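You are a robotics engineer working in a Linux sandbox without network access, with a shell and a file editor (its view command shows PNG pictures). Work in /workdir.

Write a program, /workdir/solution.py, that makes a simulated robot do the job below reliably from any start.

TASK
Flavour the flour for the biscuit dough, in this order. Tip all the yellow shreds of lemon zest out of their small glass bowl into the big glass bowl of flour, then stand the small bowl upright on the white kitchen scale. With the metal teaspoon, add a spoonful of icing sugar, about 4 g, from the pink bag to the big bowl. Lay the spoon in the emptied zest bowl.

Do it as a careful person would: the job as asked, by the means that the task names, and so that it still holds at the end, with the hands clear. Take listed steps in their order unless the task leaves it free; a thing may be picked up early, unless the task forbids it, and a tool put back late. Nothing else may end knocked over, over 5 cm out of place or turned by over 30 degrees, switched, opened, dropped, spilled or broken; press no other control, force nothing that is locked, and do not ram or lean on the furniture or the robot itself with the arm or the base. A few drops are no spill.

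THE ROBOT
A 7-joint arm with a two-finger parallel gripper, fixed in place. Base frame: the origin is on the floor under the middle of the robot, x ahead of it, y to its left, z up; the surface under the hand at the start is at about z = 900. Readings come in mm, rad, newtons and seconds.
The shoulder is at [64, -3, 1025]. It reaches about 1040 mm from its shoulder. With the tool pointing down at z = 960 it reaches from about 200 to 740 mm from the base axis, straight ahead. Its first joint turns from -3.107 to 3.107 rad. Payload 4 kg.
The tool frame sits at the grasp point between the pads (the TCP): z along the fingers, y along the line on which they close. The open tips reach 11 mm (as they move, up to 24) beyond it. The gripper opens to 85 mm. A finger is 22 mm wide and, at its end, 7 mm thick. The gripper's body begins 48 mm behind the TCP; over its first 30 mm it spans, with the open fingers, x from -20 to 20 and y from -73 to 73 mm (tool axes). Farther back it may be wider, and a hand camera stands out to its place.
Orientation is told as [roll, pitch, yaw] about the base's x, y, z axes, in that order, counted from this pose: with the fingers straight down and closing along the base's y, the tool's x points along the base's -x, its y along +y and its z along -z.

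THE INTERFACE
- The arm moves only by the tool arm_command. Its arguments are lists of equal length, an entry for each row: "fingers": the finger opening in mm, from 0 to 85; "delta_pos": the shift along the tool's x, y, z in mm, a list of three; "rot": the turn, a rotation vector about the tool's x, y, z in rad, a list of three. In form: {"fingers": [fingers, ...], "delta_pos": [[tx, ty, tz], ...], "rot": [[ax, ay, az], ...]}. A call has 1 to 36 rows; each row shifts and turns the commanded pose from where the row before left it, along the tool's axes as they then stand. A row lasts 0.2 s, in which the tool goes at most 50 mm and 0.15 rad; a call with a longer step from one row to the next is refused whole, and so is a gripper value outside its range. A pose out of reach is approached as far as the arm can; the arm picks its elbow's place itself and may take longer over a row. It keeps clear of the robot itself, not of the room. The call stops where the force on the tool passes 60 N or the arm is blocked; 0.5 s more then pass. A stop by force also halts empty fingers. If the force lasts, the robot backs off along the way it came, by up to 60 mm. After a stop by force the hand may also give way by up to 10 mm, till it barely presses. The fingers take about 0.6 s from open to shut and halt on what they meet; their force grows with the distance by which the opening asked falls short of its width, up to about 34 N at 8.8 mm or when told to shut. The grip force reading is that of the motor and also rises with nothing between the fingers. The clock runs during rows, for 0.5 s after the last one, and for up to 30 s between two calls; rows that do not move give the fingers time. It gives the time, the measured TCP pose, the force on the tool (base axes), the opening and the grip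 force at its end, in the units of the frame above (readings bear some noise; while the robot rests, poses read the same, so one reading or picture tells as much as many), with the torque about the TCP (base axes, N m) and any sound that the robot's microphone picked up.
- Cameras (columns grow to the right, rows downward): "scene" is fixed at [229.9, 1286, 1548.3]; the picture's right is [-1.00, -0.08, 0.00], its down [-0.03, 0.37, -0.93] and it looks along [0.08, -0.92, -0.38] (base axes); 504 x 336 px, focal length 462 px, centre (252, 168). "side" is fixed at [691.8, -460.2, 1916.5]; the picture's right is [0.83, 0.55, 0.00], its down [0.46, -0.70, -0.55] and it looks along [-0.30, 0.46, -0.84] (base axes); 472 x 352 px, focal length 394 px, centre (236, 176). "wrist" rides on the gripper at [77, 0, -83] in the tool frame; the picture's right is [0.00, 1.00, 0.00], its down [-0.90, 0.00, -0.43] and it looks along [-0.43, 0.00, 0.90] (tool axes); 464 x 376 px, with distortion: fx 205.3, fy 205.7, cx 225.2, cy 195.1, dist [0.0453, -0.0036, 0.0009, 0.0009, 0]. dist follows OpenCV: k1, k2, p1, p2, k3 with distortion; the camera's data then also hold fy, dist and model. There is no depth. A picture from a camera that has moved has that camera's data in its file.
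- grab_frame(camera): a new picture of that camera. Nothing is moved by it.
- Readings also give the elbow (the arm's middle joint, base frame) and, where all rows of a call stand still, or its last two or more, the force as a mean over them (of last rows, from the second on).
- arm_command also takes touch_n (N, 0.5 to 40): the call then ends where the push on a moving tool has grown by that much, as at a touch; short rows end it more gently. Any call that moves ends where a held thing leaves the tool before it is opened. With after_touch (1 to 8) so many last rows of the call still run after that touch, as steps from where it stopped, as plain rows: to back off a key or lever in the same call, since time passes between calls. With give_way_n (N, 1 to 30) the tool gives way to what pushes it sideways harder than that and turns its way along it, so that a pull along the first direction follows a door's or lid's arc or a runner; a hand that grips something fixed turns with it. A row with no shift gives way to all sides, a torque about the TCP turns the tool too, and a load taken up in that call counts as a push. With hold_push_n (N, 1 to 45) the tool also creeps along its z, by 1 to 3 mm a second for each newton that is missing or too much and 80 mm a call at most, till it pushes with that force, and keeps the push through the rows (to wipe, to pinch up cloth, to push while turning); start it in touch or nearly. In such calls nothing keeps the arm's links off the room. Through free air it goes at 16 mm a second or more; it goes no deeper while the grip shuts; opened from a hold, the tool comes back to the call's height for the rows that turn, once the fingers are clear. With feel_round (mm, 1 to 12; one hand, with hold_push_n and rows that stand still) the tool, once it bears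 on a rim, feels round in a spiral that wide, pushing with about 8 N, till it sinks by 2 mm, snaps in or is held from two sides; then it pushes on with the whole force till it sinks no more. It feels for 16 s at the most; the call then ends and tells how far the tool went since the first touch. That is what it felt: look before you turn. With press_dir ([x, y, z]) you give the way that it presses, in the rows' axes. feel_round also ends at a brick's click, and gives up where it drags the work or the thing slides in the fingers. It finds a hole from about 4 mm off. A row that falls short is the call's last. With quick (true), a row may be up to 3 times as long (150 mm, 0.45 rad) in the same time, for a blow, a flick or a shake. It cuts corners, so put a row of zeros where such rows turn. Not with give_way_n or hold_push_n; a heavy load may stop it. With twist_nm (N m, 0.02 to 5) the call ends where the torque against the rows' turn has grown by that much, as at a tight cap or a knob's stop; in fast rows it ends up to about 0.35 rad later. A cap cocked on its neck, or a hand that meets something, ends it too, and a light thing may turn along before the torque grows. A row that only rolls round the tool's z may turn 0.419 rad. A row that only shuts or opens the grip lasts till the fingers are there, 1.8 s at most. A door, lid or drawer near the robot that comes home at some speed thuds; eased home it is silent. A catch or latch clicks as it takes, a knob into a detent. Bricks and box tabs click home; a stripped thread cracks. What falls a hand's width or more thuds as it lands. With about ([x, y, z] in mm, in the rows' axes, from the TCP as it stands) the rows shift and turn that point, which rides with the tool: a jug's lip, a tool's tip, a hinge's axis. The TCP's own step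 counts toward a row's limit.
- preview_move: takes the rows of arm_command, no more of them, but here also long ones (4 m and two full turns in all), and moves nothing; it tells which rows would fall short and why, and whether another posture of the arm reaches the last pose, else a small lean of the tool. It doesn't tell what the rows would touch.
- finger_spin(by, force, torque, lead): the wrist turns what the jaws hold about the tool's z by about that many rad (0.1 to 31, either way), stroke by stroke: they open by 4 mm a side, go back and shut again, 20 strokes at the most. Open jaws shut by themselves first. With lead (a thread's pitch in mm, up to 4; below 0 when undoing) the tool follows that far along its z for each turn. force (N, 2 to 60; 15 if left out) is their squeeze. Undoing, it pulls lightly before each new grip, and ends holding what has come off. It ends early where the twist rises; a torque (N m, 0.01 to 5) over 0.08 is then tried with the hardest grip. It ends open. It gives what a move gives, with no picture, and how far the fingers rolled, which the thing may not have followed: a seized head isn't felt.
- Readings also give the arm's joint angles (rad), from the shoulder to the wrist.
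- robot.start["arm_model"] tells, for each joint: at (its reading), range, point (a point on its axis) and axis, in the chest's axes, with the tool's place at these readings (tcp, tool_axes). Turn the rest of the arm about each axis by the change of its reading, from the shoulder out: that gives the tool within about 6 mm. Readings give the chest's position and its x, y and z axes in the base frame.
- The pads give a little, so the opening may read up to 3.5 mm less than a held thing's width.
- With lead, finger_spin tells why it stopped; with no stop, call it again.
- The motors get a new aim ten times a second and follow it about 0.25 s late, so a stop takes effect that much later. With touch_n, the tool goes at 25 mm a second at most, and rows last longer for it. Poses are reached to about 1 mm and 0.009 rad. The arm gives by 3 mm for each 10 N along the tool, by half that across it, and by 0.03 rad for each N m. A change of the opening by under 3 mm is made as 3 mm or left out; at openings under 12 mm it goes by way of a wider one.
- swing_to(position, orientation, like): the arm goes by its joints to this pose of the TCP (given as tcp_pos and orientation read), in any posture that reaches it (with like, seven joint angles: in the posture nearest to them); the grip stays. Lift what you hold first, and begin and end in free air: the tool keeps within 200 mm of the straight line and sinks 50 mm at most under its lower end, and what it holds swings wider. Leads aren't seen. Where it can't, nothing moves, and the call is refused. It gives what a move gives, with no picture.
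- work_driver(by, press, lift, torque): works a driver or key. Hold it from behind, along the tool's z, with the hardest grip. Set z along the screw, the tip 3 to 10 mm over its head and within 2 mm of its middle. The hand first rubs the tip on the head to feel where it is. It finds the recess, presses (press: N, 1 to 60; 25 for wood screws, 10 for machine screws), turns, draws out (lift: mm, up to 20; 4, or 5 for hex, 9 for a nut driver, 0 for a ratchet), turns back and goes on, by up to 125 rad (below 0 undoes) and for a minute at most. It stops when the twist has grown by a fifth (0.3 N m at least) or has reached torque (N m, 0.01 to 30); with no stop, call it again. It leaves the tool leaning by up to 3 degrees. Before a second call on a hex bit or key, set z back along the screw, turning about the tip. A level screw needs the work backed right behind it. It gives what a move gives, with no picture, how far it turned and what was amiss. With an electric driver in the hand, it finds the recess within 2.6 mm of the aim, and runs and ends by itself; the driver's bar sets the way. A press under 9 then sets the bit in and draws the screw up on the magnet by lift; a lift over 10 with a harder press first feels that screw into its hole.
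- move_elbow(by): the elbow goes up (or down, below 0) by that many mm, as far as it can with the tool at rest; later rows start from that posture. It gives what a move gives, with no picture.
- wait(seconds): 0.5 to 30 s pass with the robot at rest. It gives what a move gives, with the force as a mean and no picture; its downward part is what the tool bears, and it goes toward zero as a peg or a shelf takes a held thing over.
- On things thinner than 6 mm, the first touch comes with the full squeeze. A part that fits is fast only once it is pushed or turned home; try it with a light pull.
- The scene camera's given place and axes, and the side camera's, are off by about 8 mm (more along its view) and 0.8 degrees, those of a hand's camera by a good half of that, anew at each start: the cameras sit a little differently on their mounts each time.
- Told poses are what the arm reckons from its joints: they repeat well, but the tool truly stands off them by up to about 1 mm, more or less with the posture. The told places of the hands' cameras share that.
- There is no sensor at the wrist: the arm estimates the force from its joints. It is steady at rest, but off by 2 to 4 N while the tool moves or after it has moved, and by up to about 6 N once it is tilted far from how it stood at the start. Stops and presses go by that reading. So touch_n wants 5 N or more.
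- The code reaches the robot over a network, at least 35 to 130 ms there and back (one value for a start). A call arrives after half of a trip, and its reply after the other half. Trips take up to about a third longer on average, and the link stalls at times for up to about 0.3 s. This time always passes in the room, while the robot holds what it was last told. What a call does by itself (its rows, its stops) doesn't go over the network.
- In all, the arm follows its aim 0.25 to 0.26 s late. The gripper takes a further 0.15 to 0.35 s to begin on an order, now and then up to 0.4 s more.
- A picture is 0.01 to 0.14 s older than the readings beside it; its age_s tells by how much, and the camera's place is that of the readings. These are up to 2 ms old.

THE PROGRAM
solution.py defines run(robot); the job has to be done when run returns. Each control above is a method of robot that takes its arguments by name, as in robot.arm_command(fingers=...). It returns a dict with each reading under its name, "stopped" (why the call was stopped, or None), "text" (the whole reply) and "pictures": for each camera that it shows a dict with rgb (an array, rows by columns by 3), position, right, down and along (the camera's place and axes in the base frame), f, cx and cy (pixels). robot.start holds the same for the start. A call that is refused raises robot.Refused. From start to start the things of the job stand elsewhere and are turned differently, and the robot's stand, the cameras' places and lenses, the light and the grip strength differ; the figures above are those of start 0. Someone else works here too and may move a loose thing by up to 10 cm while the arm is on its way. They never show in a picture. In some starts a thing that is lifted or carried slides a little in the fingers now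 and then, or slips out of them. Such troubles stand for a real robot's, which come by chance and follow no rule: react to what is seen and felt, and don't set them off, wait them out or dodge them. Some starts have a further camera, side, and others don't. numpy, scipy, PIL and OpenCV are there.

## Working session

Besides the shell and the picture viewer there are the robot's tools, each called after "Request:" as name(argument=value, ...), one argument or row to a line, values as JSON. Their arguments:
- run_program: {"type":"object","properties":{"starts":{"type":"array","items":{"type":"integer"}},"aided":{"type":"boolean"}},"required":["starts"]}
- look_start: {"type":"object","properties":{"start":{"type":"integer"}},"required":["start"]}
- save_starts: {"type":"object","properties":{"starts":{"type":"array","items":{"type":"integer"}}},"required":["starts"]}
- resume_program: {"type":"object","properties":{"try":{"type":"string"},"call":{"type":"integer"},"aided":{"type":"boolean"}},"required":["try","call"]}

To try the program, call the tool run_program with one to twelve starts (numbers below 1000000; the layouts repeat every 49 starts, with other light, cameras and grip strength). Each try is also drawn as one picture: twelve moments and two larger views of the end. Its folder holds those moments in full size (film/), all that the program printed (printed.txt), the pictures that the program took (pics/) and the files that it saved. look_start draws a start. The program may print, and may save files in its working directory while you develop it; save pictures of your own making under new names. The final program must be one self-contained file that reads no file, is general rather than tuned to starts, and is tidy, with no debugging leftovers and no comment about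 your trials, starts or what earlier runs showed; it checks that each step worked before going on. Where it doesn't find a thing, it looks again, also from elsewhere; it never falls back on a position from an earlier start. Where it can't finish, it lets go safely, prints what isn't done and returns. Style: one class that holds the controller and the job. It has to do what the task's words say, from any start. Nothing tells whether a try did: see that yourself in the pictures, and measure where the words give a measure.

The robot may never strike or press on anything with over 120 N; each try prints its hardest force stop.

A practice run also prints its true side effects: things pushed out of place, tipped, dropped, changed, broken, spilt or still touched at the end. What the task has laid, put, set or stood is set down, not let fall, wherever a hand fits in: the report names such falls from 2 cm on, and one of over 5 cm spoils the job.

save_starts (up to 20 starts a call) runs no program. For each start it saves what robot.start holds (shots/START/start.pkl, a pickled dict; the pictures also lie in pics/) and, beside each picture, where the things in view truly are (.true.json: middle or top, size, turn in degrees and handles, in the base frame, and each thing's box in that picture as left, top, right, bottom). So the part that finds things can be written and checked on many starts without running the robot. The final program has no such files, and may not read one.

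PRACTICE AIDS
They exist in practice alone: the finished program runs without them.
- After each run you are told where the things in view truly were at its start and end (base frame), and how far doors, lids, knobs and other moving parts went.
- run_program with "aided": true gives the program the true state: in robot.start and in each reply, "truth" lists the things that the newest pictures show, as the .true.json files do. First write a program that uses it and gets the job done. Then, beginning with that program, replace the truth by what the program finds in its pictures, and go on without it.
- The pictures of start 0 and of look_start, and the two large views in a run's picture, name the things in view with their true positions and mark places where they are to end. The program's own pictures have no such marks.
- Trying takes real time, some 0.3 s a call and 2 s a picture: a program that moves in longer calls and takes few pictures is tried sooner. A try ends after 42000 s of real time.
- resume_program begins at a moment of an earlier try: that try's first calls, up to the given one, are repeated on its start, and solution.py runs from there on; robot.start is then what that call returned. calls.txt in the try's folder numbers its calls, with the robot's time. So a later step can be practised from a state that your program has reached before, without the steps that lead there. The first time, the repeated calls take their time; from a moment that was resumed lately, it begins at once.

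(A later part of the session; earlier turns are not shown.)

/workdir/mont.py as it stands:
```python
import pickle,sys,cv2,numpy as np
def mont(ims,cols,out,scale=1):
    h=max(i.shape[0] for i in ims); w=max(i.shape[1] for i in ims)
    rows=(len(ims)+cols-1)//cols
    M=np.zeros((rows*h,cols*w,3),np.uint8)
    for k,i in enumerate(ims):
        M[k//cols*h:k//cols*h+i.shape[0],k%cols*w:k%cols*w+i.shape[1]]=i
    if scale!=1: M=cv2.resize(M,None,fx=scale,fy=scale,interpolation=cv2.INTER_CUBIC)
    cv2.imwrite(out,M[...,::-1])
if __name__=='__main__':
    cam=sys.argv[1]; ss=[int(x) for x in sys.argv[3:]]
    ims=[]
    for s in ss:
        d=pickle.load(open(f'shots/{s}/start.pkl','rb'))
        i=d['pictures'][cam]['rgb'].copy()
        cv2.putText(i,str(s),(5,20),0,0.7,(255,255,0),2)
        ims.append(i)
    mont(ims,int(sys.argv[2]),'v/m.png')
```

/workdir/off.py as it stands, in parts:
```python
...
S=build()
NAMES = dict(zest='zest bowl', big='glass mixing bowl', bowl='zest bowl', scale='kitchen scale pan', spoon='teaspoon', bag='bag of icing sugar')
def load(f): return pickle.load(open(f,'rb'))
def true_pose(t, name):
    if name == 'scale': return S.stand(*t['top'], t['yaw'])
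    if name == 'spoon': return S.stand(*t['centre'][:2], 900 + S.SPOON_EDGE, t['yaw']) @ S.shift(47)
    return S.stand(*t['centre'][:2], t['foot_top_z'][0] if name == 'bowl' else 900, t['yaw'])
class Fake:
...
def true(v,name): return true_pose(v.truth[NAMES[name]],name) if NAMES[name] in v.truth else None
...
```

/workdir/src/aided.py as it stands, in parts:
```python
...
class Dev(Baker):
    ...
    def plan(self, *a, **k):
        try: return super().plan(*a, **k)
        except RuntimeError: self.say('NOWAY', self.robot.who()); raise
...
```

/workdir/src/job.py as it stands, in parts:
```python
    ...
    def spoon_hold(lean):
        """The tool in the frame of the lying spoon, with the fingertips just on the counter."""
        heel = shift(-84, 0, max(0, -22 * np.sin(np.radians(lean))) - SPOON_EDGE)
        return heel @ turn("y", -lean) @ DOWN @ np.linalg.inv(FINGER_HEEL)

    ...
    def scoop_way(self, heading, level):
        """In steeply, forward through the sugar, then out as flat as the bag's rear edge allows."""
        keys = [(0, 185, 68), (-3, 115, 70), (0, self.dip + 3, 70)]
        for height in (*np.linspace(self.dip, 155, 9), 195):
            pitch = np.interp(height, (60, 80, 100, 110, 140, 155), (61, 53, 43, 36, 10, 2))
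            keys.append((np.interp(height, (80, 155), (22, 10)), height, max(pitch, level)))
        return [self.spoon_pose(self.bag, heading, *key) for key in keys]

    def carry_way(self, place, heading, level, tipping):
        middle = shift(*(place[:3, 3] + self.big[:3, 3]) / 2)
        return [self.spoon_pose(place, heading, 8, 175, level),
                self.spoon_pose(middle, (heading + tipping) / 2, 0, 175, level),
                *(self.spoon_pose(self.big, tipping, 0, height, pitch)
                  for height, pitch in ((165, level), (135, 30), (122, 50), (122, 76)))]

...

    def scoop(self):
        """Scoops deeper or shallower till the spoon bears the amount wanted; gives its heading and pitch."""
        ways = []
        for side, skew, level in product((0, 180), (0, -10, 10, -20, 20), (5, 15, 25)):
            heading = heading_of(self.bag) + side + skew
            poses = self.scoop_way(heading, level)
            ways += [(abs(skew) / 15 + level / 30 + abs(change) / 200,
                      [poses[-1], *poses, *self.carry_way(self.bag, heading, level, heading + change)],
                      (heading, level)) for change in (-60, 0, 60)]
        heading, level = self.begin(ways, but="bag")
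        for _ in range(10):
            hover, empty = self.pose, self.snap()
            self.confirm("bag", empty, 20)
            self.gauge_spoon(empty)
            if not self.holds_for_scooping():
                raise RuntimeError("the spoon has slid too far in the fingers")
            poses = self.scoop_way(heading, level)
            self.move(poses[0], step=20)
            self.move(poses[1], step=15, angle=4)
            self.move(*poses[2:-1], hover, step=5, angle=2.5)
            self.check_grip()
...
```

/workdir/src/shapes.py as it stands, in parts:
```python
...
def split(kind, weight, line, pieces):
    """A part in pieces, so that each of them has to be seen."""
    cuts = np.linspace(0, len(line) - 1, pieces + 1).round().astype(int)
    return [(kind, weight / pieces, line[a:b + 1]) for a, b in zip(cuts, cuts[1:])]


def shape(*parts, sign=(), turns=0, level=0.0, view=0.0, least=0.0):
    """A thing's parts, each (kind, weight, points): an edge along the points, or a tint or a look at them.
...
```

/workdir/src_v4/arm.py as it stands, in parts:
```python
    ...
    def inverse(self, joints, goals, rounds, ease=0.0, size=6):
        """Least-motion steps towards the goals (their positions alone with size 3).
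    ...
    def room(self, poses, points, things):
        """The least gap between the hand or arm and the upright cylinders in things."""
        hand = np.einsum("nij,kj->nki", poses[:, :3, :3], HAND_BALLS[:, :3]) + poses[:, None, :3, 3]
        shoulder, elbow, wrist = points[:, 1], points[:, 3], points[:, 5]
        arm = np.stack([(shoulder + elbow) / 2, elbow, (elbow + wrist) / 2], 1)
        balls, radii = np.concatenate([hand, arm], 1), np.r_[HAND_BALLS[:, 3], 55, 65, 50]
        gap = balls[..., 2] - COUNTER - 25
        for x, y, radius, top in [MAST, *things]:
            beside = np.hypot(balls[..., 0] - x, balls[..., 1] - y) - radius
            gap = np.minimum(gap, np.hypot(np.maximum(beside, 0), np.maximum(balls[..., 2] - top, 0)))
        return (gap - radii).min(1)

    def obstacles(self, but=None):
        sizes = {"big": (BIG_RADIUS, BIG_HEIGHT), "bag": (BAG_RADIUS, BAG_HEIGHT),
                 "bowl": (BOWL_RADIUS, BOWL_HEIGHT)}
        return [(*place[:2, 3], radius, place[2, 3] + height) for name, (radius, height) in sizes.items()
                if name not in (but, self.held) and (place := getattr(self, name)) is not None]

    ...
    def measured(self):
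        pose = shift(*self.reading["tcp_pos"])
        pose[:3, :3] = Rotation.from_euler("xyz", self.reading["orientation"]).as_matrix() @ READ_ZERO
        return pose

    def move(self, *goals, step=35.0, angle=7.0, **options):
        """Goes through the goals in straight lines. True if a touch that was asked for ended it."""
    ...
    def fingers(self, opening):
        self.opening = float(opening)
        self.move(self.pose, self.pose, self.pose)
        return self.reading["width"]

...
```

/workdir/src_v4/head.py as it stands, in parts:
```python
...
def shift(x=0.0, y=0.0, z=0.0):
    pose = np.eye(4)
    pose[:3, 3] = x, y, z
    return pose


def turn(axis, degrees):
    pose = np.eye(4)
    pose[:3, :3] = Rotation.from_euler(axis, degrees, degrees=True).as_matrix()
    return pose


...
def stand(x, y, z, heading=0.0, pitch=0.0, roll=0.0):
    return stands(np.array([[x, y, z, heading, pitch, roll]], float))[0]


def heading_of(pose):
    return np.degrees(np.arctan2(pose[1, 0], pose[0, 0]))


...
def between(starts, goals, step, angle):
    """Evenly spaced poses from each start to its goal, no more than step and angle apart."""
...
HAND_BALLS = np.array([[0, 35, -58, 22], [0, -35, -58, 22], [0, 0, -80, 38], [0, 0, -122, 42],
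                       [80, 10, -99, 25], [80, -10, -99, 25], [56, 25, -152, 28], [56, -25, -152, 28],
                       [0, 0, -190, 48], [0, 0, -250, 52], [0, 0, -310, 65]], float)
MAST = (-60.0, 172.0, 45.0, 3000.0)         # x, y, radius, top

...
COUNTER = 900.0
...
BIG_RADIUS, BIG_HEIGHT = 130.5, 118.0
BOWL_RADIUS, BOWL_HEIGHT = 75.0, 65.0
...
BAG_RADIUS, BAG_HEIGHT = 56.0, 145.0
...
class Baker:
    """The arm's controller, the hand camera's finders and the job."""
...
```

View /workdir/v/chk.png

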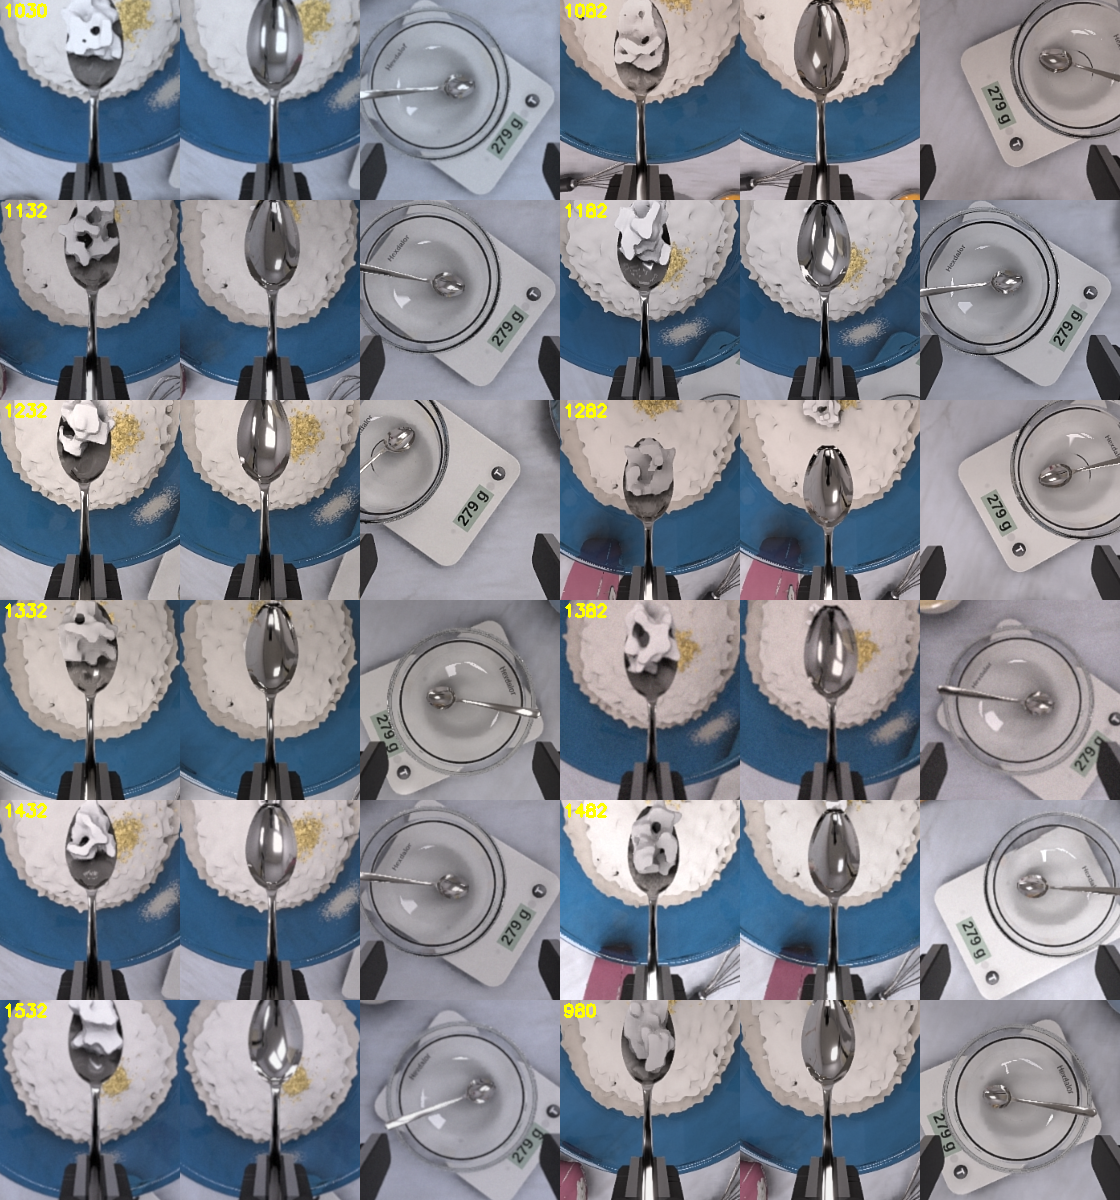

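```bash
cd /workdir && sed -n 55,125p runs/039_start1482/calls.txt | cut -c1-170; cat runs/039_start1482/printed.txt
```

```text
55 118.5 s swing_to
56 118.6 s grab_frame
57 120.1 s arm_command
58 123.2 s swing_to
59 126.7 s swing_to
60 127.7 s arm_command
61 127.8 s grab_frame
62 130.2 s arm_command
63 131.2 s arm_command
64 134.8 s swing_to
65 136.4 s arm_command
66 136.5 s grab_frame
67 138.1 s arm_command
68 141.4 s arm_command
69 142.2 s arm_command
70 142.3 s grab_frame
71 144.2 s arm_command
72 145.8 s arm_command
73 145.9 s grab_frame
74 148.7 s arm_command
75 152.3 s swing_to
76 154.9 s arm_command
77 155.9 s arm_command
78 158.4 s arm_command
79 160.0 s arm_command
80 161.4 s arm_command
81 163.2 s arm_command
82 165.2 s arm_command
83 171.1 s swing_to
84 171.2 s grab_frame
85 172.5 s arm_command
86 174.5 s swing_to
87 174.6 s grab_frame
88 176.1 s arm_command
89 179.8 s swing_to
90 180.8 s arm_command
91 181.0 s grab_frame
92 182.3 s arm_command
93 185.4 s swing_to
94 187.2 s arm_command
95 187.3 s grab_frame
96 189.7 s arm_command
97 191.3 s arm_command
98 197.2 s swing_to
99 198.8 s arm_command
100 200.1 s arm_command
101 203.1 s arm_command
102 204.5 s arm_command
103 206.3 s arm_command
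104 208.1 s arm_command
105 209.8 s swing_to
106 210.8 s arm_command
107 210.9 s grab_frame
108 213.3 s arm_command
109 214.3 s arm_command
110 215.6 s swing_to
111 217.2 s arm_command
112 217.3 s grab_frame
113 218.8 s arm_command
114 221.8 s arm_command
115 222.6 s arm_command
116 222.7 s grab_frame
117 224.7 s arm_command
118 226.3 s arm_command
119 226.4 s grab_frame
120 229.3 s arm_command
121 234.0 s swing_to
122 235.0 s arm_command
123 235.1 s grab_frame
124 237.3 s arm_command
125 238.9 s arm_command
Setback: the arm has no way to do that
Done.
```

View /workdir/runs/039_start1482/film.png

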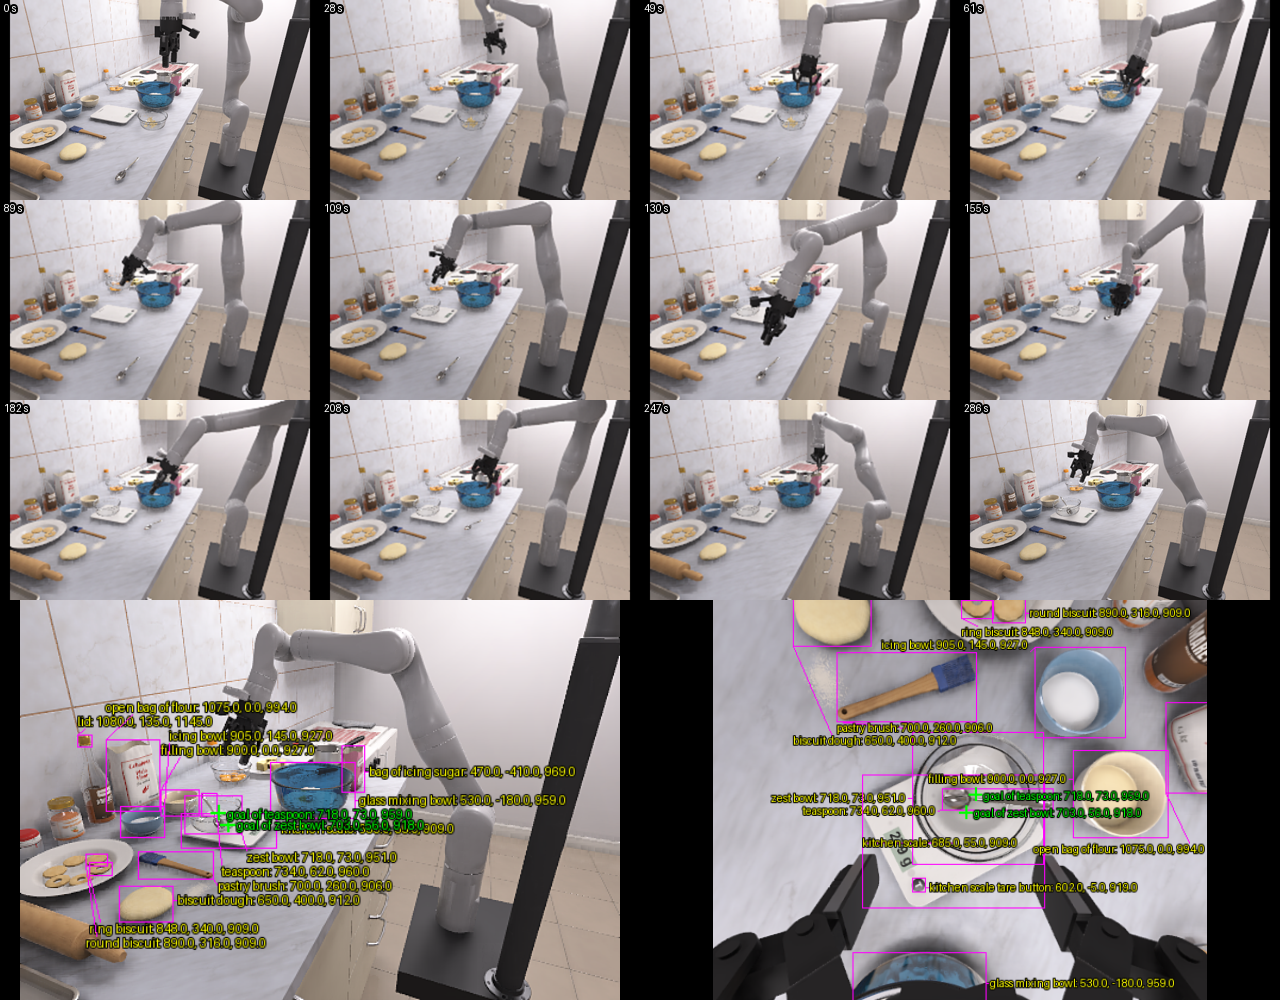

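```bash
cd /workdir && export OMP_NUM_THREADS=1 OPENBLAS_NUM_THREADS=1 && cat > t/feas2.py <<'E'
import sys; sys.path.insert(0,'/workdir')
from off import *
from multiprocessing import Pool
import json
class Stop(Exception): pass
def one(n):
    st=load(f'shots/{n}/start.pkl'); b=S.Baker(Fake(st))
    tr={}
    for f in glob.glob(f'shots/{n}/pics/*.true.json'):
        j=json.load(open(f)); j=j if isinstance(j,list) else j.get('things',j)
        for t in j: tr[t['name']]=t
    for nm in S.SHAPES: setattr(b,nm,true_pose(tr[NAMES[nm]],nm) if NAMES[nm] in tr else None)
    if any(getattr(b,nm) is None for nm in ('bag','big','scale')): return None
    b.bowl=S.shift(*b.scale[:3,3]); b.held='spoon'
    def begin(ways,but=None):
        poses,ch,_=b.plan(ways,True,but); raise Stop(ch)
    b.begin=begin; out=[]
    for tip,slide in ((0,0),(-4,0),(4,0),(-8,0),(8,0),(0,-12),(0,12)):
        b.spoon_grip=S.shift(-73+slide)@S.turn('y',tip)@S.shift(73)@b.spoon_hold(15)
        try: b.scoop()
        except Stop as e: out.append((int((round(e.args[0][0]-S.heading_of(b.bag))+90)%180-90),e.args[0][1]))
        except RuntimeError: out.append(None)
    return n,b.bag[:2,3].round(),round(S.heading_of(b.bag)),out
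if __name__=='__main__':
    for r in Pool(2).map(one,range(49)):
        if r: print(*r)
E
time python t/feas2.py
```

```text
0 [ 327. -351.] -96 [(0, 15), (0, 15), (0, 5), (0, 25), (0, 5), (0, 15), (0, 5)]
1 [ 455. -329.] -28 [(0, 25), (0, 25), (0, 15), (0, 25), (0, 15), (0, 25), (0, 25)]
2 [ 405. -289.] -94 [(0, 5), (0, 5), (-20, 5), (0, 15), (-20, 5), (0, 5), (-20, 5)]
3 [ 336. -311.] -80 [(0, 5), (0, 15), None, (0, 15), None, (0, 5), None]
4 [ 500. -352.] -44 [(0, 25), (0, 25), (0, 25), None, (0, 15), (-10, 25), (0, 25)]
5 [ 396. -325.] -82 [(0, 15), (0, 25), (10, 15), (0, 25), (10, 5), (0, 15), (10, 15)]
6 [ 382. -398.] -150 [(0, 15), (0, 15), (0, 5), (0, 25), (0, 5), (0, 15), (0, 15)]
7 [ 404. -352.] 146 [(0, 25), (0, 25), (0, 15), (0, 25), (0, 5), (0, 25), (0, 25)]
8 [ 483. -374.] 83 [(0, 25), (0, 25), None, (-20, 25), None, (0, 25), None]
9 [ 287. -325.] -71 [(-10, 5), (-10, 25), (-20, 5), (-10, 15), (-20, 5), (-10, 5), (-20, 5)]
10 [ 309. -350.] -50 [(20, 15), (10, 15), (20, 5), (0, 25), (20, 5), (20, 15), (20, 5)]
11 [ 420. -388.] 156 [(0, 25), (0, 25), (0, 15), (0, 25), (0, 15), (0, 25), (0, 25)]
12 [ 470. -410.] -90 [(0, 25), None, (20, 25), None, None, (0, 25), (20, 25)]
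13 [ 404. -341.] -130 [(0, 5), (0, 5), (0, 5), (0, 5), (0, 5), (0, 5), (0, 5)]
14 [ 399. -408.] 150 [(0, 25), (0, 25), (0, 15), (0, 25), (0, 15), (0, 25), (0, 25)]
15 [ 429. -320.] 166 [(0, 15), (0, 25), (0, 15), (0, 25), (0, 5), (0, 25), (0, 15)]
16 [ 434. -285.] 32 [(0, 15), (0, 25), (0, 15), (0, 25), (0, 5), (0, 25), (0, 15)]
17 [ 414. -354.] 82 [(0, 5), (0, 15), (20, 15), (0, 25), (20, 5), (0, 15), (20, 15)]
18 [ 400. -340.] 142 [(0, 25), (0, 25), (10, 15), (0, 25), (10, 5), (0, 25), (10, 15)]
19 [ 308. -286.] 4 [(0, 5), (0, 5), (0, 5), (0, 5), (0, 5), (0, 5), (0, 5)]
20 [ 440. -342.] 17 [(0, 15), (0, 25), (0, 15), (0, 25), (0, 5), (0, 15), (0, 15)]
21 [ 355. -282.] 155 [(10, 5), (0, 15), (20, 5), (0, 25), (10, 5), (0, 5), (10, 5)]
22 [ 388. -275.] -172 [(0, 5), (0, 15), (0, 5), (0, 15), (0, 5), (0, 15), (0, 5)]
23 [ 390. -340.] -165 [(0, 15), (0, 15), (0, 5), (0, 25), (0, 5), (0, 15), (0, 5)]
24 [ 483. -288.] -105 [(-10, 5), (0, 15), (-10, 5), (0, 25), (-10, 5), (0, 5), (-10, 5)]
25 [ 389. -359.] -109 [(-20, 5), (0, 15), (-20, 5), (0, 25), (-20, 5), (0, 5), (-20, 5)]
26 [ 416. -335.] 118 [(0, 15), (0, 25), (0, 5), (0, 25), (10, 25), (0, 25), (10, 25)]
27 [ 438. -292.] 105 [(0, 15), (0, 25), (0, 15), (0, 25), (0, 5), (0, 15), (0, 15)]
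28 [ 403. -337.] -172 [(0, 15), (0, 15), (0, 5), (0, 25), (0, 5), (0, 15), (0, 15)]
29 [ 478. -339.] 122 [(10, 25), (0, 25), (10, 15), (0, 25), (10, 15), (0, 25), (10, 25)]
30 [ 406. -297.] 89 [(10, 15), (0, 15), (10, 5), (0, 25), (10, 5), (0, 15), (10, 5)]
31 [ 377. -355.] 159 [(0, 15), (0, 25), (0, 15), (0, 25), (0, 5), (0, 15), (0, 15)]
32 [ 506. -390.] 72 [(0, 25), None, (-20, 5), None, (-20, 5), None, (-20, 5)]
33 [ 453. -315.] -169 [(0, 15), (0, 25), (0, 15), (0, 25), (0, 5), (0, 25), (0, 15)]
34 [ 321. -317.] 7 [(0, 5), (0, 5), (0, 5), (0, 15), (0, 5), (0, 5), (0, 5)]
35 [ 327. -329.] 158 [(0, 15), (0, 15), (0, 5), (0, 25), (0, 5), (0, 15), (0, 5)]
36 [ 384. -393.] -113 [(0, 15), (0, 25), (0, 15), (0, 25), (0, 5), (0, 15), (0, 15)]
37 [ 293. -279.] 85 [(0, 5), (0, 5), (0, 5), (0, 15), (0, 5), (0, 5), (0, 5)]
38 [ 283. -178.] 109 [(-20, 5), (-10, 5), (-20, 5), (-10, 15), (-20, 5), (-10, 5), (-20, 5)]
39 [ 335. -379.] -95 [(10, 15), (0, 15), (10, 5), (0, 25), (10, 5), (0, 15), (20, 15)]
40 [ 321. -336.] -139 [(0, 5), (0, 5), (0, 5), (0, 15), (0, 5), (0, 5), (0, 5)]
41 [ 345. -313.] -2 [(0, 5), (0, 15), (0, 5), (0, 15), (0, 5), (0, 15), (0, 5)]
42 [ 442. -345.] -101 [(0, 5), (0, 15), (-20, 5), (0, 25), (-20, 5), (0, 15), (-20, 5)]
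43 [ 481. -366.] -166 [(0, 25), (0, 25), (0, 25), (10, 25), (0, 15), (0, 25), (0, 25)]
44 [ 347. -345.] -150 [(0, 5), (0, 5), (0, 5), (0, 5), (0, 5), (0, 5), (0, 15)]
45 [ 352. -328.] 44 [(0, 5), (0, 5), (0, 5), (0, 5), (0, 5), (0, 5), (0, 5)]
46 [ 401. -337.] -162 [(0, 15), (0, 15), (0, 5), (0, 25), (0, 5), (0, 15), (0, 5)]
47 [ 344. -295.] -46 [(-20, 5), (0, 25), (-20, 5), (0, 25), (20, 5), (0, 25), (-20, 5)]
48 [ 397. -290.] 31 [(0, 15), (0, 15), (0, 5), (0, 5), (0, 5), (0, 15), (0, 15)]
real	1m2.977s
user	1m50.727s
sys	0m1.280s
```

```bash
cd /workdir && export OMP_NUM_THREADS=1 OPENBLAS_NUM_THREADS=1 && cat > t/feas3.py <<'E'
import sys; sys.path.insert(0,'/workdir')
from off import *
import json, itertools
def setup(n):
    st=load(f'shots/{n}/start.pkl'); b=S.Baker(Fake(st))
    tr={}
    for f in glob.glob(f'shots/{n}/pics/*.true.json'):
        j=json.load(open(f)); j=j if isinstance(j,list) else j.get('things',j)
        for t in j: tr[t['name']]=t
    for nm in S.SHAPES: setattr(b,nm,true_pose(tr[NAMES[nm]],nm) if NAMES[nm] in tr else None)
    b.bowl=S.shift(*b.scale[:3,3]); b.held='spoon'
    return b
def why(b,poses):
    keys=np.array([poses]); seeds=np.array([[0.8*e,0.6,e,1.4,0,1.2,r] for e in (0,-.6,.6,-1.2,1.2) for r in (-2,0,2)])
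    j=seeds.copy(); j[:,0]+=np.arctan2(keys[0,0,1,3],keys[0,0,0,3]-b.points[0,0]); way=np.zeros(15,int)
    j=b.inverse(j,keys[way,0],25,ease=0.3)[0]; things=b.obstacles('bag')
    path=[(0,keys[:,0])]
    for k in range(1,keys.shape[1]): path+=[(k,p) for p in S.between(keys[:,k-1],keys[:,k],45,9)]
    for k,p in path:
        a,miss,pts=b.inverse(j,p[way],4); sl=np.minimum(a-b.low,b.high-a); sl[:,3]=np.minimum(sl[:,3],a[:,3]-.15)
        gap=b.room(p[way],pts,things); good=(miss<4e-3)&(sl.min(1)>.06)&(gap>2)
        if not good.any():
            i=np.argmax(np.minimum(sl.min(1)*100,gap)-miss*1000)
            return f'key {k} miss {miss[i]:.3f} slack {sl[i].min():.2f} j{sl[i].argmin()+1} gap {gap[i]:.0f}'
        j,way=a[good],way[good]
    return 'ok'
if __name__=='__main__':
  for n,tip in ((3,4),(8,4),(12,-4),(32,-4),(4,-8)):
    b=setup(n); b.spoon_grip=S.shift(-73)@S.turn('y',tip)@S.shift(73)@b.spoon_hold(15)
    print('layout',n,b.bag[:2,3],b.big[:2,3])
    for side,skew in itertools.product((0,180),(-20,0,20)):
        h=S.heading_of(b.bag)+side+skew; poses=b.scoop_way(h,25)
        print('  ',round((h+180)%360-180),why(b,[poses[-1],*poses,*b.carry_way(b.bag,h,25,h)]))
E
python t/feas3.py
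```

```text
layout 3 [ 336. -311.] [ 363. -105.]
   -100 key 1 miss 0.000 slack 0.01 j6 gap 179
   -80 key 1 miss 0.050 slack 0.00 j6 gap 171
   -60 key 1 miss 0.000 slack 0.01 j6 gap 164
   80 key 3 miss 0.000 slack 0.42 j4 gap -1
   100 key 3 miss 0.000 slack 0.23 j4 gap -1
   120 key 3 miss 0.000 slack 0.03 j4 gap -1
layout 8 [ 483. -374.] [ 580. -180.]
   63 key 3 miss 0.000 slack 0.51 j6 gap -1
   83 key 3 miss 0.000 slack 0.79 j6 gap -1
   103 key 3 miss 0.000 slack 0.61 j4 gap 0
   -117 key 1 miss 0.000 slack 0.05 j6 gap 172
   -97 key 0 miss 0.000 slack 0.01 j6 gap 163
   -77 key 0 miss 0.071 slack 0.00 j6 gap 162
layout 12 [ 470. -410.] [ 530. -180.]
   -110 key 1 miss 0.065 slack 0.00 j6 gap 177
   -90 key 1 miss 0.207 slack -0.12 j4 gap 165
   -70 key 1 miss 0.206 slack -0.12 j4 gap 156
   70 key 0 miss 0.000 slack 0.06 j6 gap 188
   90 key 0 miss 0.000 slack 0.00 j4 gap 177
   110 key 0 miss 0.027 slack -0.12 j4 gap 166
layout 32 [ 506. -390.] [ 580. -180.]
   52 key 0 miss 0.010 slack 0.00 j6 gap 183
   72 key 0 miss 0.046 slack -0.12 j4 gap 165
   92 key 0 miss 0.064 slack -0.12 j4 gap 162
   -128 key 0 miss 0.000 slack 0.00 j6 gap 164
   -108 key 0 miss 0.000 slack 0.02 j6 gap 166
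   -88 key 0 miss 0.000 slack 0.03 j6 gap 163
layout 4 [ 500. -352.] [ 580. -130.]
   -64 key 1 miss 0.038 slack 0.00 j6 gap 172
   -44 key 1 miss 0.055 slack 0.00 j6 gap 173
   -24 key 1 miss 0.048 slack 0.00 j6 gap 177
   116 key 0 miss 0.076 slack -0.12 j4 gap 161
   136 key 0 miss 0.089 slack -0.12 j4 gap 159
   156 key 0 miss 0.077 slack -0.12 j4 gap 161
```

```bash
cd /workdir && rm -rf src_v5 && cp -r src src_v5 && python - <<'E'
def sub(f,a,b):
    s=open(f).read(); assert s.count(a)==1,(f,a,s.count(a)); open(f,'w').write(s.replace(a,b))
sub('src/head.py','MAST = (-60.0, 172.0, 45.0, 3000.0)         # x, y, radius, top','MAST = (-60.0, 172.0, 0.0, 45.0, 3000.0)    # x, y, inner and outer radius, top')
sub('src/arm.py','''and the upright cylinders in things.''','''and the upright tubes in things.''')
sub('src/arm.py','''        for x, y, radius, top in [MAST, *things]:
            beside = np.hypot(balls[..., 0] - x, balls[..., 1] - y) - radius
            gap = np.minimum(gap, np.hypot(np.maximum(beside, 0), np.maximum(balls[..., 2] - top, 0)))
''','''        for x, y, inner, outer, top in [MAST, *things]:
            out = np.hypot(balls[..., 0] - x, balls[..., 1] - y)
            gap = np.minimum(gap, np.hypot(out - np.clip(out, inner, outer), np.maximum(balls[..., 2] - top, 0)))
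''')
sub('src/arm.py','''        sizes = {"big": (BIG_RADIUS, BIG_HEIGHT), "bag": (BAG_RADIUS, BAG_HEIGHT),
                 "bowl": (BOWL_RADIUS, BOWL_HEIGHT)}
        return [(*place[:2, 3], radius, place[2, 3] + height) for name, (radius, height) in sizes.items()
''','''        tubes = (("big", BIG_RADIUS - 12, BIG_RADIUS, BIG_HEIGHT), ("big", 0, BIG_RADIUS, BIG_HEIGHT - 20),
                 ("bag", 0, BAG_RADIUS, BAG_HEIGHT), ("bowl", 0, BOWL_RADIUS, BOWL_HEIGHT))
        return [(*place[:2, 3], inner, outer, place[2, 3] + height) for name, inner, outer, height in tubes
''')
sub('src/job.py','(0, -10, 10, -20, 20), (5, 15, 25)):','(0, -10, 10, -20, 20), (5, 15, 25, 34)):')
sub('src/job.py','abs(skew) / 15 + level / 30 + abs(change) / 200','abs(skew) / 15 + level / 30 + 2 * (level > 25) + abs(change) / 200')
E
export OMP_NUM_THREADS=1 OPENBLAS_NUM_THREADS=1; python t/feas2.py | grep "None\|34)\|^\(3\|8\|12\|32\|4\) "
cat > t/cam.py <<'E'
import sys; sys.path.insert(0,'/workdir/t')
from feas3 import *
b=setup(3)
for tip in (0,4):
  b.spoon_grip=S.shift(-73)@S.turn('y',tip)@S.shift(73)@b.spoon_hold(15)
  for dip in (77,60):
    b.dip=dip; p=b.scoop_way(90,5)[2]
    H=(p[:3,:3]@S.HAND_BALLS[:,:3].T).T+p[:3,3]-b.bag[:3,3]
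    print(tip,dip,[(round(h[1]),round(h[2]-r)) for h,r in zip(H,S.HAND_BALLS[:,3])])
E
python t/cam.py
```

```text
3 [ 336. -311.] -80 [(0, 5), (0, 15), (-10, 5), (0, 15), None, (0, 5), (-10, 5)]
4 [ 500. -352.] -44 [(0, 25), (0, 25), (0, 25), (0, 34), (0, 15), (-10, 25), (0, 25)]
8 [ 483. -374.] 83 [(0, 25), (0, 25), (-20, 5), (0, 34), None, (0, 25), (-20, 15)]
12 [ 470. -410.] -90 [(0, 25), (0, 34), (20, 25), (0, 34), None, (0, 25), (20, 25)]
32 [ 506. -390.] 72 [(0, 25), (0, 34), (-20, 5), (10, 34), (-20, 5), (0, 34), (-20, 5)]
0 77 [(35, 171), (35, 171), (53, 168), (87, 188), (114, 126), (114, 126), (144, 173), (144, 173), (143, 221), (192, 251), (241, 273)]
0 60 [(35, 154), (35, 154), (53, 151), (87, 171), (114, 109), (114, 109), (144, 156), (144, 156), (143, 204), (192, 234), (241, 256)]
4 77 [(38, 167), (38, 167), (57, 162), (93, 180), (114, 117), (114, 117), (147, 161), (147, 161), (151, 209), (202, 236), (254, 254)]
4 60 [(38, 150), (38, 150), (57, 145), (93, 163), (114, 100), (114, 100), (147, 144), (147, 144), (151, 192), (202, 219), (254, 237)]
```

```bash
cd /workdir && grep -H "WEIGH" runs/02[4-9]*/log.txt runs/03*/log.txt | awk '{split($1,a,"/"); if(a[2]!=p){printf "\n%s:",a[2];p=a[2]}; printf " %s@%s",$3,$5}'; echo; grep -h GAUGE runs/02[4-9]*/log.txt runs/03*/log.txt | sed 's/.*\] \[ *\(-\?[0-9]*\)\.[0-9]* .* turn.*/\1/' | sort -n | uniq -c | tr '\n' ';'
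```

```text
024_start0: 2.9@80 2.9@78 2.5@75 3.7@72 2.9@72
024_start12: 3.1@80 2.0@78 1.8@74 2.1@69 5.1@65 5.5@67 3.2@70 3.7@68 3.9@68
027_start14: 3.1@80 1.8@76 3.9@70 3.0@68 2.9@64 1.7@60 4.0@58 2.5@58
027_start16: 4.7@80 0.0@80 4.6@71 4.9@70 0.0@70 3.9@62 0.0@60 0.0@58 5.9@58 0.0@60
027_start17: 1.6@80 3.5@73 3.2@70 3.2@67 3.2@63 2.7@60 3.2@58 0.0@58 1.2@58
027_start18: 3.8@80 4.6@78 2.3@77 4.1@72 0.0@70 4.0@62 3.1@60 0.0@58 4.7@58 3.2@58
027_start21: 3.2@80 3.7@76 1.9@74 4.4@68 3.7@67 0.0@64 5.6@58 0.0@59
028_start25: 4.5@77 3.3@77
028_start26: 3.6@77 2.9@77
031_start12: 2.9@77 3.2@75 3.8@73 3.7@73
032_start20: 4.6@77 4.5@77
032_start28: 3.8@77 3.7@77
032_start34: 3.4@77 3.4@77
032_start37: 3.6@77 2.5@77
032_start38: 3.8@77 3.9@77
032_start39: 4.4@77 3.1@77
037_start317: 4.4@77 4.0@77
038_start731: 5.0@77 4.4@79 4.2@79
      1 -27;      2 -23;      1 -20;      1 -19;      2 -18;      2 -17;      1 -16;      4 -15;      3 -14;      3 -13;      1 -12;      3 -11;      3 -10;      2 -9;      1 -8;      3 -7;      3 -6;      4 -5;      6 -4;     10 -3;      6 -2;     16 -1;     32 -0;     33 0;     12 1;      9 2;      8 3;      4 4;      7 5;
```

```bash
cd /workdir && python - <<'E'
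def sub(f,a,b):
    s=open(f).read(); assert s.count(a)==1,(f,a,s.count(a)); open(f,'w').write(s.replace(a,b))
sub('src/job.py','''    def scoop(self):
        """Scoops deeper or shallower till the spoon bears the amount wanted; gives its heading and pitch."""
        ways = []''','''    def begin_scoop(self):
        """Brings the spoon over the bag; gives its heading and the pitch at which it is to bear the sugar."""
        ways = []''')
sub('src/job.py','''        heading, level = self.begin(ways, but="bag")
        for _ in range(10):
''','''        return self.begin(ways, but="bag")

    def scoop(self):
        """Scoops deeper or shallower till the spoon bears the amount wanted; gives its heading and pitch."""
        heading, level = self.begin_scoop()
        for _ in range(12):
''')
sub('src/job.py','''            poses = self.scoop_way(heading, level)
            self.move(poses[0], step=20)
''','''            poses = self.scoop_way(heading, level)
            try:
                self.plan([(0, poses, None)], swing=False, but="bag")
            except RuntimeError:
                heading, level = self.begin_scoop()
                continue
            self.move(poses[0], step=20)
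''')
s=open('t/feas2.py').read()
s=s.replace("for tip,slide in ((0,0),(-4,0),(4,0),(-8,0),(8,0),(0,-12),(0,12)):","for tip,slide,b.dip in ((0,0,77),(0,0,68),(0,0,60),(0,-12,68),(0,-12,60),(3,0,65),(-3,0,65),(0,0,95)):").replace("b.spoon_grip=S.shift(-73+slide)","b.spoon_grip=S.shift(-73-slide)")
open('t/feas4.py','w').write(s)
E
export OMP_NUM_THREADS=1 OPENBLAS_NUM_THREADS=1; python t/feas4.py | grep "None\|34)\|^\(3\|8\|12\|32\|4\) "
```

```text
3 [ 336. -311.] -80 [(0, 5), (-10, 5), (-20, 5), (-20, 5), None, (-20, 5), (0, 5), (0, 5)]
4 [ 500. -352.] -44 [(0, 25), (0, 25), (0, 25), (0, 25), (0, 25), (0, 25), (0, 25), (0, 25)]
8 [ 483. -374.] 83 [(0, 25), (-20, 15), None, None, None, None, (0, 25), (0, 25)]
12 [ 470. -410.] -90 [(0, 25), (20, 25), None, None, None, None, (0, 25), (0, 25)]
32 [ 506. -390.] 72 [(0, 25), None, None, (-20, 5), (-20, 5), (-20, 5), (0, 34), (0, 25)]
```

```bash
cd /workdir && export OMP_NUM_THREADS=1 OPENBLAS_NUM_THREADS=1 && cat > t/gap.py <<'E'
import sys; sys.path.insert(0,'/workdir/t')
from feas3 import *
import re
from scipy.spatial.transform import Rotation as R
for run in RUNS:
    gs=sorted(glob.glob(f'runs/{run}/*.grip'))
    if not gs: continue
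    n=int(run.split('start')[1]); b=setup(n%49)
    dips={int(m[1]):float(m[2]) for m in re.finditer(r'^(\d+) WEIGH \S+ dip (\d+)',open(f'runs/{run}/log.txt').read(),re.M)}
    out=[]
    for g in gs:
        k=int(os.path.basename(g)[:3]); f=glob.glob(f'runs/{run}/{k:03d}_*scoop*.pkl')
        if not f: continue
        r=load(f[0])['reading']; T=S.shift(*r['tcp_pos']); T[:3,:3]=R.from_euler('xyz',r['orientation']).as_matrix()@S.READ_ZERO
        b.spoon_grip=load(g); h=S.heading_of(T@np.linalg.inv(b.spoon_grip)); b.dip=dips[k]
        P=np.array(b.scoop_way(h,5)[1:5]); P=np.vstack([p for i in range(3) for p in S.between(P[i][None],P[i+1][None],3,1)])
        H=np.einsum('nij,kj->nki',P[:,:3,:3],S.HAND_BALLS[:,:3])+P[:,None,:3,3]
        d=np.hypot(*(H[...,:2]-b.big[:2,3]).transpose(2,0,1)); gap=np.hypot(d-np.clip(d,124,130.5),np.maximum(H[...,2]-1018,0))-S.HAND_BALLS[:,3]
        out.append((round(h),b.dip,round(gap.min())))
    if out and min(o[2] for o in out)<20: print(run,out)
E
python t/gap.py; ls runs/039_start1482/film runs/039_start1282/film
```

```text
024_start12 [(91, 80.0, 7), (91, 78.0, 2), (92, 74.0, -8), (97, 69.0, -1), (97, 65.0, -14), (97, 67.0, -7), (97, 70.0, -8), (97, 68.0, -12)]
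027_start17 [(84, 80.0, 12), (84, 73.0, 4), (102, 70.0, 25), (83, 67.0, -4), (105, 63.0, 22), (103, 60.0, 17), (102, 58.0, 8), (103, 58.0, 17), (103, 58.0, 14)]
032_start39 [(86, 77.0, 15)]
runs/039_start1282/film:
00_0s.png
01_34s.png
02_48s.png
03_70s.png
04_95s.png
05_107s.png
06_127s.png
07_142s.png
08_172s.png
09_206s.png
10_236s.png
11_262s.png

runs/039_start1482/film:
00_0s.png
01_28s.png
02_49s.png
03_61s.png
04_89s.png
05_109s.png
06_130s.png
07_155s.png
08_182s.png
09_208s.png
10_247s.png
11_286s.png
```

```bash
cd /workdir && cat mkres.py; cat src/x_look.py; cat src/exp_base.py; cat src/x_job.py; head -20 runs/039_start1482/calls.txt
```

```text
"""mkres.py RUN CALL EXPERIMENT [python statements]: a build that resumes RUN at CALL"""
import sys,pickle,glob,os,numpy as np,mk
run,call,exp=sys.argv[1],int(sys.argv[2]),sys.argv[3]; extra=sys.argv[4] if len(sys.argv)>4 else ''
n=int(run.split('start')[1]); st=pickle.load(open(f'shots/{n if os.path.exists(f"shots/{n}") else n%49}/start.pkl','rb'))
mo,wh=pickle.load(open(f'runs/{run}/cal.pkl','rb')) if os.path.exists(f'runs/{run}/cal.pkl') else (np.eye(4),np.full(3,170.))
truth={}; first=None
for f in sorted(glob.glob(f'runs/{run}/[0-9]*.pkl')):
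    if int(os.path.basename(f)[:3])<=call:
        for t in pickle.load(open(f,'rb'))['truth'] or []:
            truth[t['name']]=t
            if t['name']=='zest bowl' and first is None: first=t['centre'][:2]
keep=('glass mixing bowl','zest bowl','kitchen scale pan','teaspoon','bag of icing sugar')
truth={k:v for k,v in truth.items() if k in keep}
tl=lambda x: np.array(x).tolist()
s=mk.source('aided')+f'''
MODEL={ {k:tl(v) for k,v in st['arm_model'].items()}!r}
CHEST={tl(st['chest position'])!r}
TRUTH={truth!r}
class Res(Dev):
    def __init__(self, robot):
        robot.start = robot.last = dict(robot.start, arm_model=MODEL); robot.start['chest position'] = CHEST
        if 'tcp_pos' not in robot.start:
            robot.start = robot.last = dict(robot.start, **robot.wait(seconds=0.5))
        super().__init__(robot)
        self.opening = float(round(robot.start['width'])); self.mounting = np.array({tl(mo)!r}); self.white = np.array({tl(wh)!r})
        robot.truth = dict(TRUTH, **robot.truth)
        for n in SHAPES: setattr(self, n, self.tp(n) if NAMES[n] in robot.truth else None)
        self.spare_place = {first!r}; self.pours = self.surveys = 1; self.done = {{"tip the zest into the flour", "stand its bowl on the scale"}}
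    def tp(self, n): return true_pose(self.robot.truth[NAMES[n]], n)
    def tell(self, what=''):
        v = self.snap(); t = self.robot.truth['teaspoon']
        print(self.robot.n, what, t['centre'], 'yaw', t['yaw'], 'tilt', t['tilt'], 'w', self.reading['width'], 'tcp', np.round(self.reading['tcp_pos'], 1), self.reading['contact_force']); return v
{extra}
'''+open(f'src/{exp}.py').read()+'''
def run(robot):
    experiment(Res(Spy(robot)))
'''
open('solution.py','w').write(s)
def experiment(self):
    self.fingers(85); self.survey(); self.tell('after')
    for n in SHAPES:
        if n != 'spoon': setattr(self, n, self.tp(n))
    self.spoon = None; self.survey()
    self.spoon = self.tp('spoon')
    for d in (0, 40): self.look_from(self.spoon[0, 3] + d, self.spoon[1, 3] - d, COUNTER + 270)
    for d in (0, 40): self.look_from(639 + d, -403 + d, COUNTER + 270)
    self.look_from(600, -330, COUNTER + 270)
    self.look_from(*self.spoon[:2, 3], COUNTER + 270); self.tell('end')
class Exp(Aided):
    def __init__(self, robot, start):
        st = pickle.load(open(f'/workdir/shots/{start}/start.pkl', 'rb')) if False else MODEL[start]
        robot.start = dict(robot.start, arm_model=st['arm_model']); robot.start['chest position'] = st['chest position']
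        robot.last = robot.start
        super().__init__(robot)
        self.opening = float(round(robot.start['width']))
    def tell(self, what=''):
        self.snap(); t = self.robot.truth['teaspoon']
        print(what, t['centre'], 'yaw', t['yaw'], 'tilt', t['tilt'], t['foot_top_z'], 'w', self.reading['width'], 'tcp', np.round(self.reading['tcp_pos'], 1), self.reading['contact_force'])
def experiment(self):
    self.fingers(85); self.survey(); self.tell('')
    for n in SHAPES: setattr(self, n, self.tp(n))
    self.spare_place = self.spare_place or (440, 130)
    self.spoon = None; self.work()
1 1.2 s arm_command
2 6.1 s swing_to
3 6.2 s grab_frame
4 8.7 s swing_to
5 8.8 s grab_frame
6 12.5 s swing_to
7 12.6 s grab_frame
8 16.7 s swing_to
9 16.9 s grab_frame
10 28.2 s arm_command
11 30.5 s swing_to
12 30.6 s grab_frame
13 32.7 s arm_command
14 34.7 s swing_to
15 35.7 s arm_command
16 35.9 s grab_frame
17 37.3 s arm_command
18 38.4 s arm_command
19 41.1 s swing_to
20 42.1 s arm_command
```

```bash
cd /workdir && cat > src/x_cam.py <<'E'
def experiment(self):
    self.fingers(10)
    for pitch in (70, 60):
      for off in (-36, -24, -12, 0, 12, 24, 36):
        tool = stand(0, 0, 0, 0, pitch) @ self.spoon_hold(15)
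        ball = (tool @ [80, 0, -99, 1])[:3]
        def pose(h, heading):
            return stand(*self.big[:2, 3], COUNTER + BIG_HEIGHT + h, heading) @ shift(-BIG_RADIUS + off) @ shift(*-ball) @ tool
        if off == -36:
            heading = self.begin([(0, [pose(70, h), pose(0, h)], h) for h in (-90, -105, -120)], but='big')
        self.move(pose(45, heading), step=15)
        self.move(pose(34, heading), step=3)
        hit = self.move(pose(-8, heading), step=1.5, touch_n=5)
        print('pitch', pitch, 'inside by', off, 'hit', hit, 'centre over rim %.1f' % ((self.measured() @ [80, 0, -99, 1])[2] - COUNTER - BIG_HEIGHT), self.reading['contact_force'])
        self.move(pose(45, heading), step=10)
E
python mkres.py 038_start731 12 x_cam
```

```text
(no output)
```

Request:
resume_program(
  try="038_start731",
  call=12,
  aided=true,
)

```text
start 731: the program ran to its end; ended at 174 s after 63 calls; force stops 0; side effects: none; picture: runs/040_start731/film.png
truly, at the start (base frame, mm): zest bowl middle [373.0, 188.0, 933.0], turned 167.0 degrees; glass mixing bowl middle [419.0, -94.0, 959.0], turned 2.0 degrees; kitchen scale pan top [703.0, 106.0, 918.0], turned -87.0 degrees; teaspoon middle [441.0, 457.0, 907.0], turned -128.0 degrees; bag of icing sugar middle [352.0, -328.0, 969.0], turned 44.0 degrees
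truly, at the end (base frame, mm): zest bowl middle [373.0, 188.0, 933.0], turned 167.0 degrees; glass mixing bowl middle [419.0, -94.0, 959.0], turned 2.0 degrees; kitchen scale pan top [703.0, 106.0, 918.0], turned -87.0 degrees; teaspoon middle [441.0, 457.0, 907.0], turned -128.0 degrees; bag of icing sugar middle [352.0, -328.0, 969.0], turned 44.0 degrees; kitchen scale middle [685.0, 105.0, 909.0], turned -87.0 degrees; pastry brush middle [700.0, 310.0, 906.0], turned -2.0 degrees; biscuit dough middle [650.0, 450.0, 912.0]
truly, parts that move: kitchen scale tare button slides from 0 (shut) to 2 (open) mm: -0 at the start, -0 to -0 on the way, -0 at the end
pitch 70 inside by -36 hit False centre over rim -8.1 [-0.3, -2.9, -1.1]
pitch 70 inside by -24 hit False centre over rim -8.3 [-1.7, -1.5, 0.1]
pitch 70 inside by -12 hit True centre over rim 8.6 [-0.7, -2.1, -0.9]
pitch 70 inside by 0 hit True centre over rim 11.5 [-1.5, -0.4, 0.9]
pitch 70 inside by 12 hit True centre over rim 13.9 [-1.4, -1.2, 2.5]
pitch 70 inside by 24 hit False centre over rim -8.1 [-0.5, -1.9, -0.6]
pitch 70 inside by 36 hit False centre over rim -8.7 [-0.6, -1.4, -0.4]
pitch 60 inside by -36 hit False centre over rim -6.6 [-1.5, -1.8, 0.2]
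pitch 60 inside by -24 hit False centre over rim -6.6 [-1.4, -1.0, 0.2]
pitch 60 inside by -12 hit True centre over rim 6.6 [-0.6, -0.9, -0.6]
pitch 60 inside by 0 hit True centre over rim 11.5 [-1.2, -1.0, -0.4]
pitch 60 inside by 12 hit True centre over rim 14.6 [-2.0, -1.1, 0.1]
pitch 60 inside by 24 hit False centre over rim -6.2 [-1.5, -1.9, 0.0]
pitch 60 inside by 36 hit False centre over rim -5.4 [-2.4, -2.3, 1.5]
```

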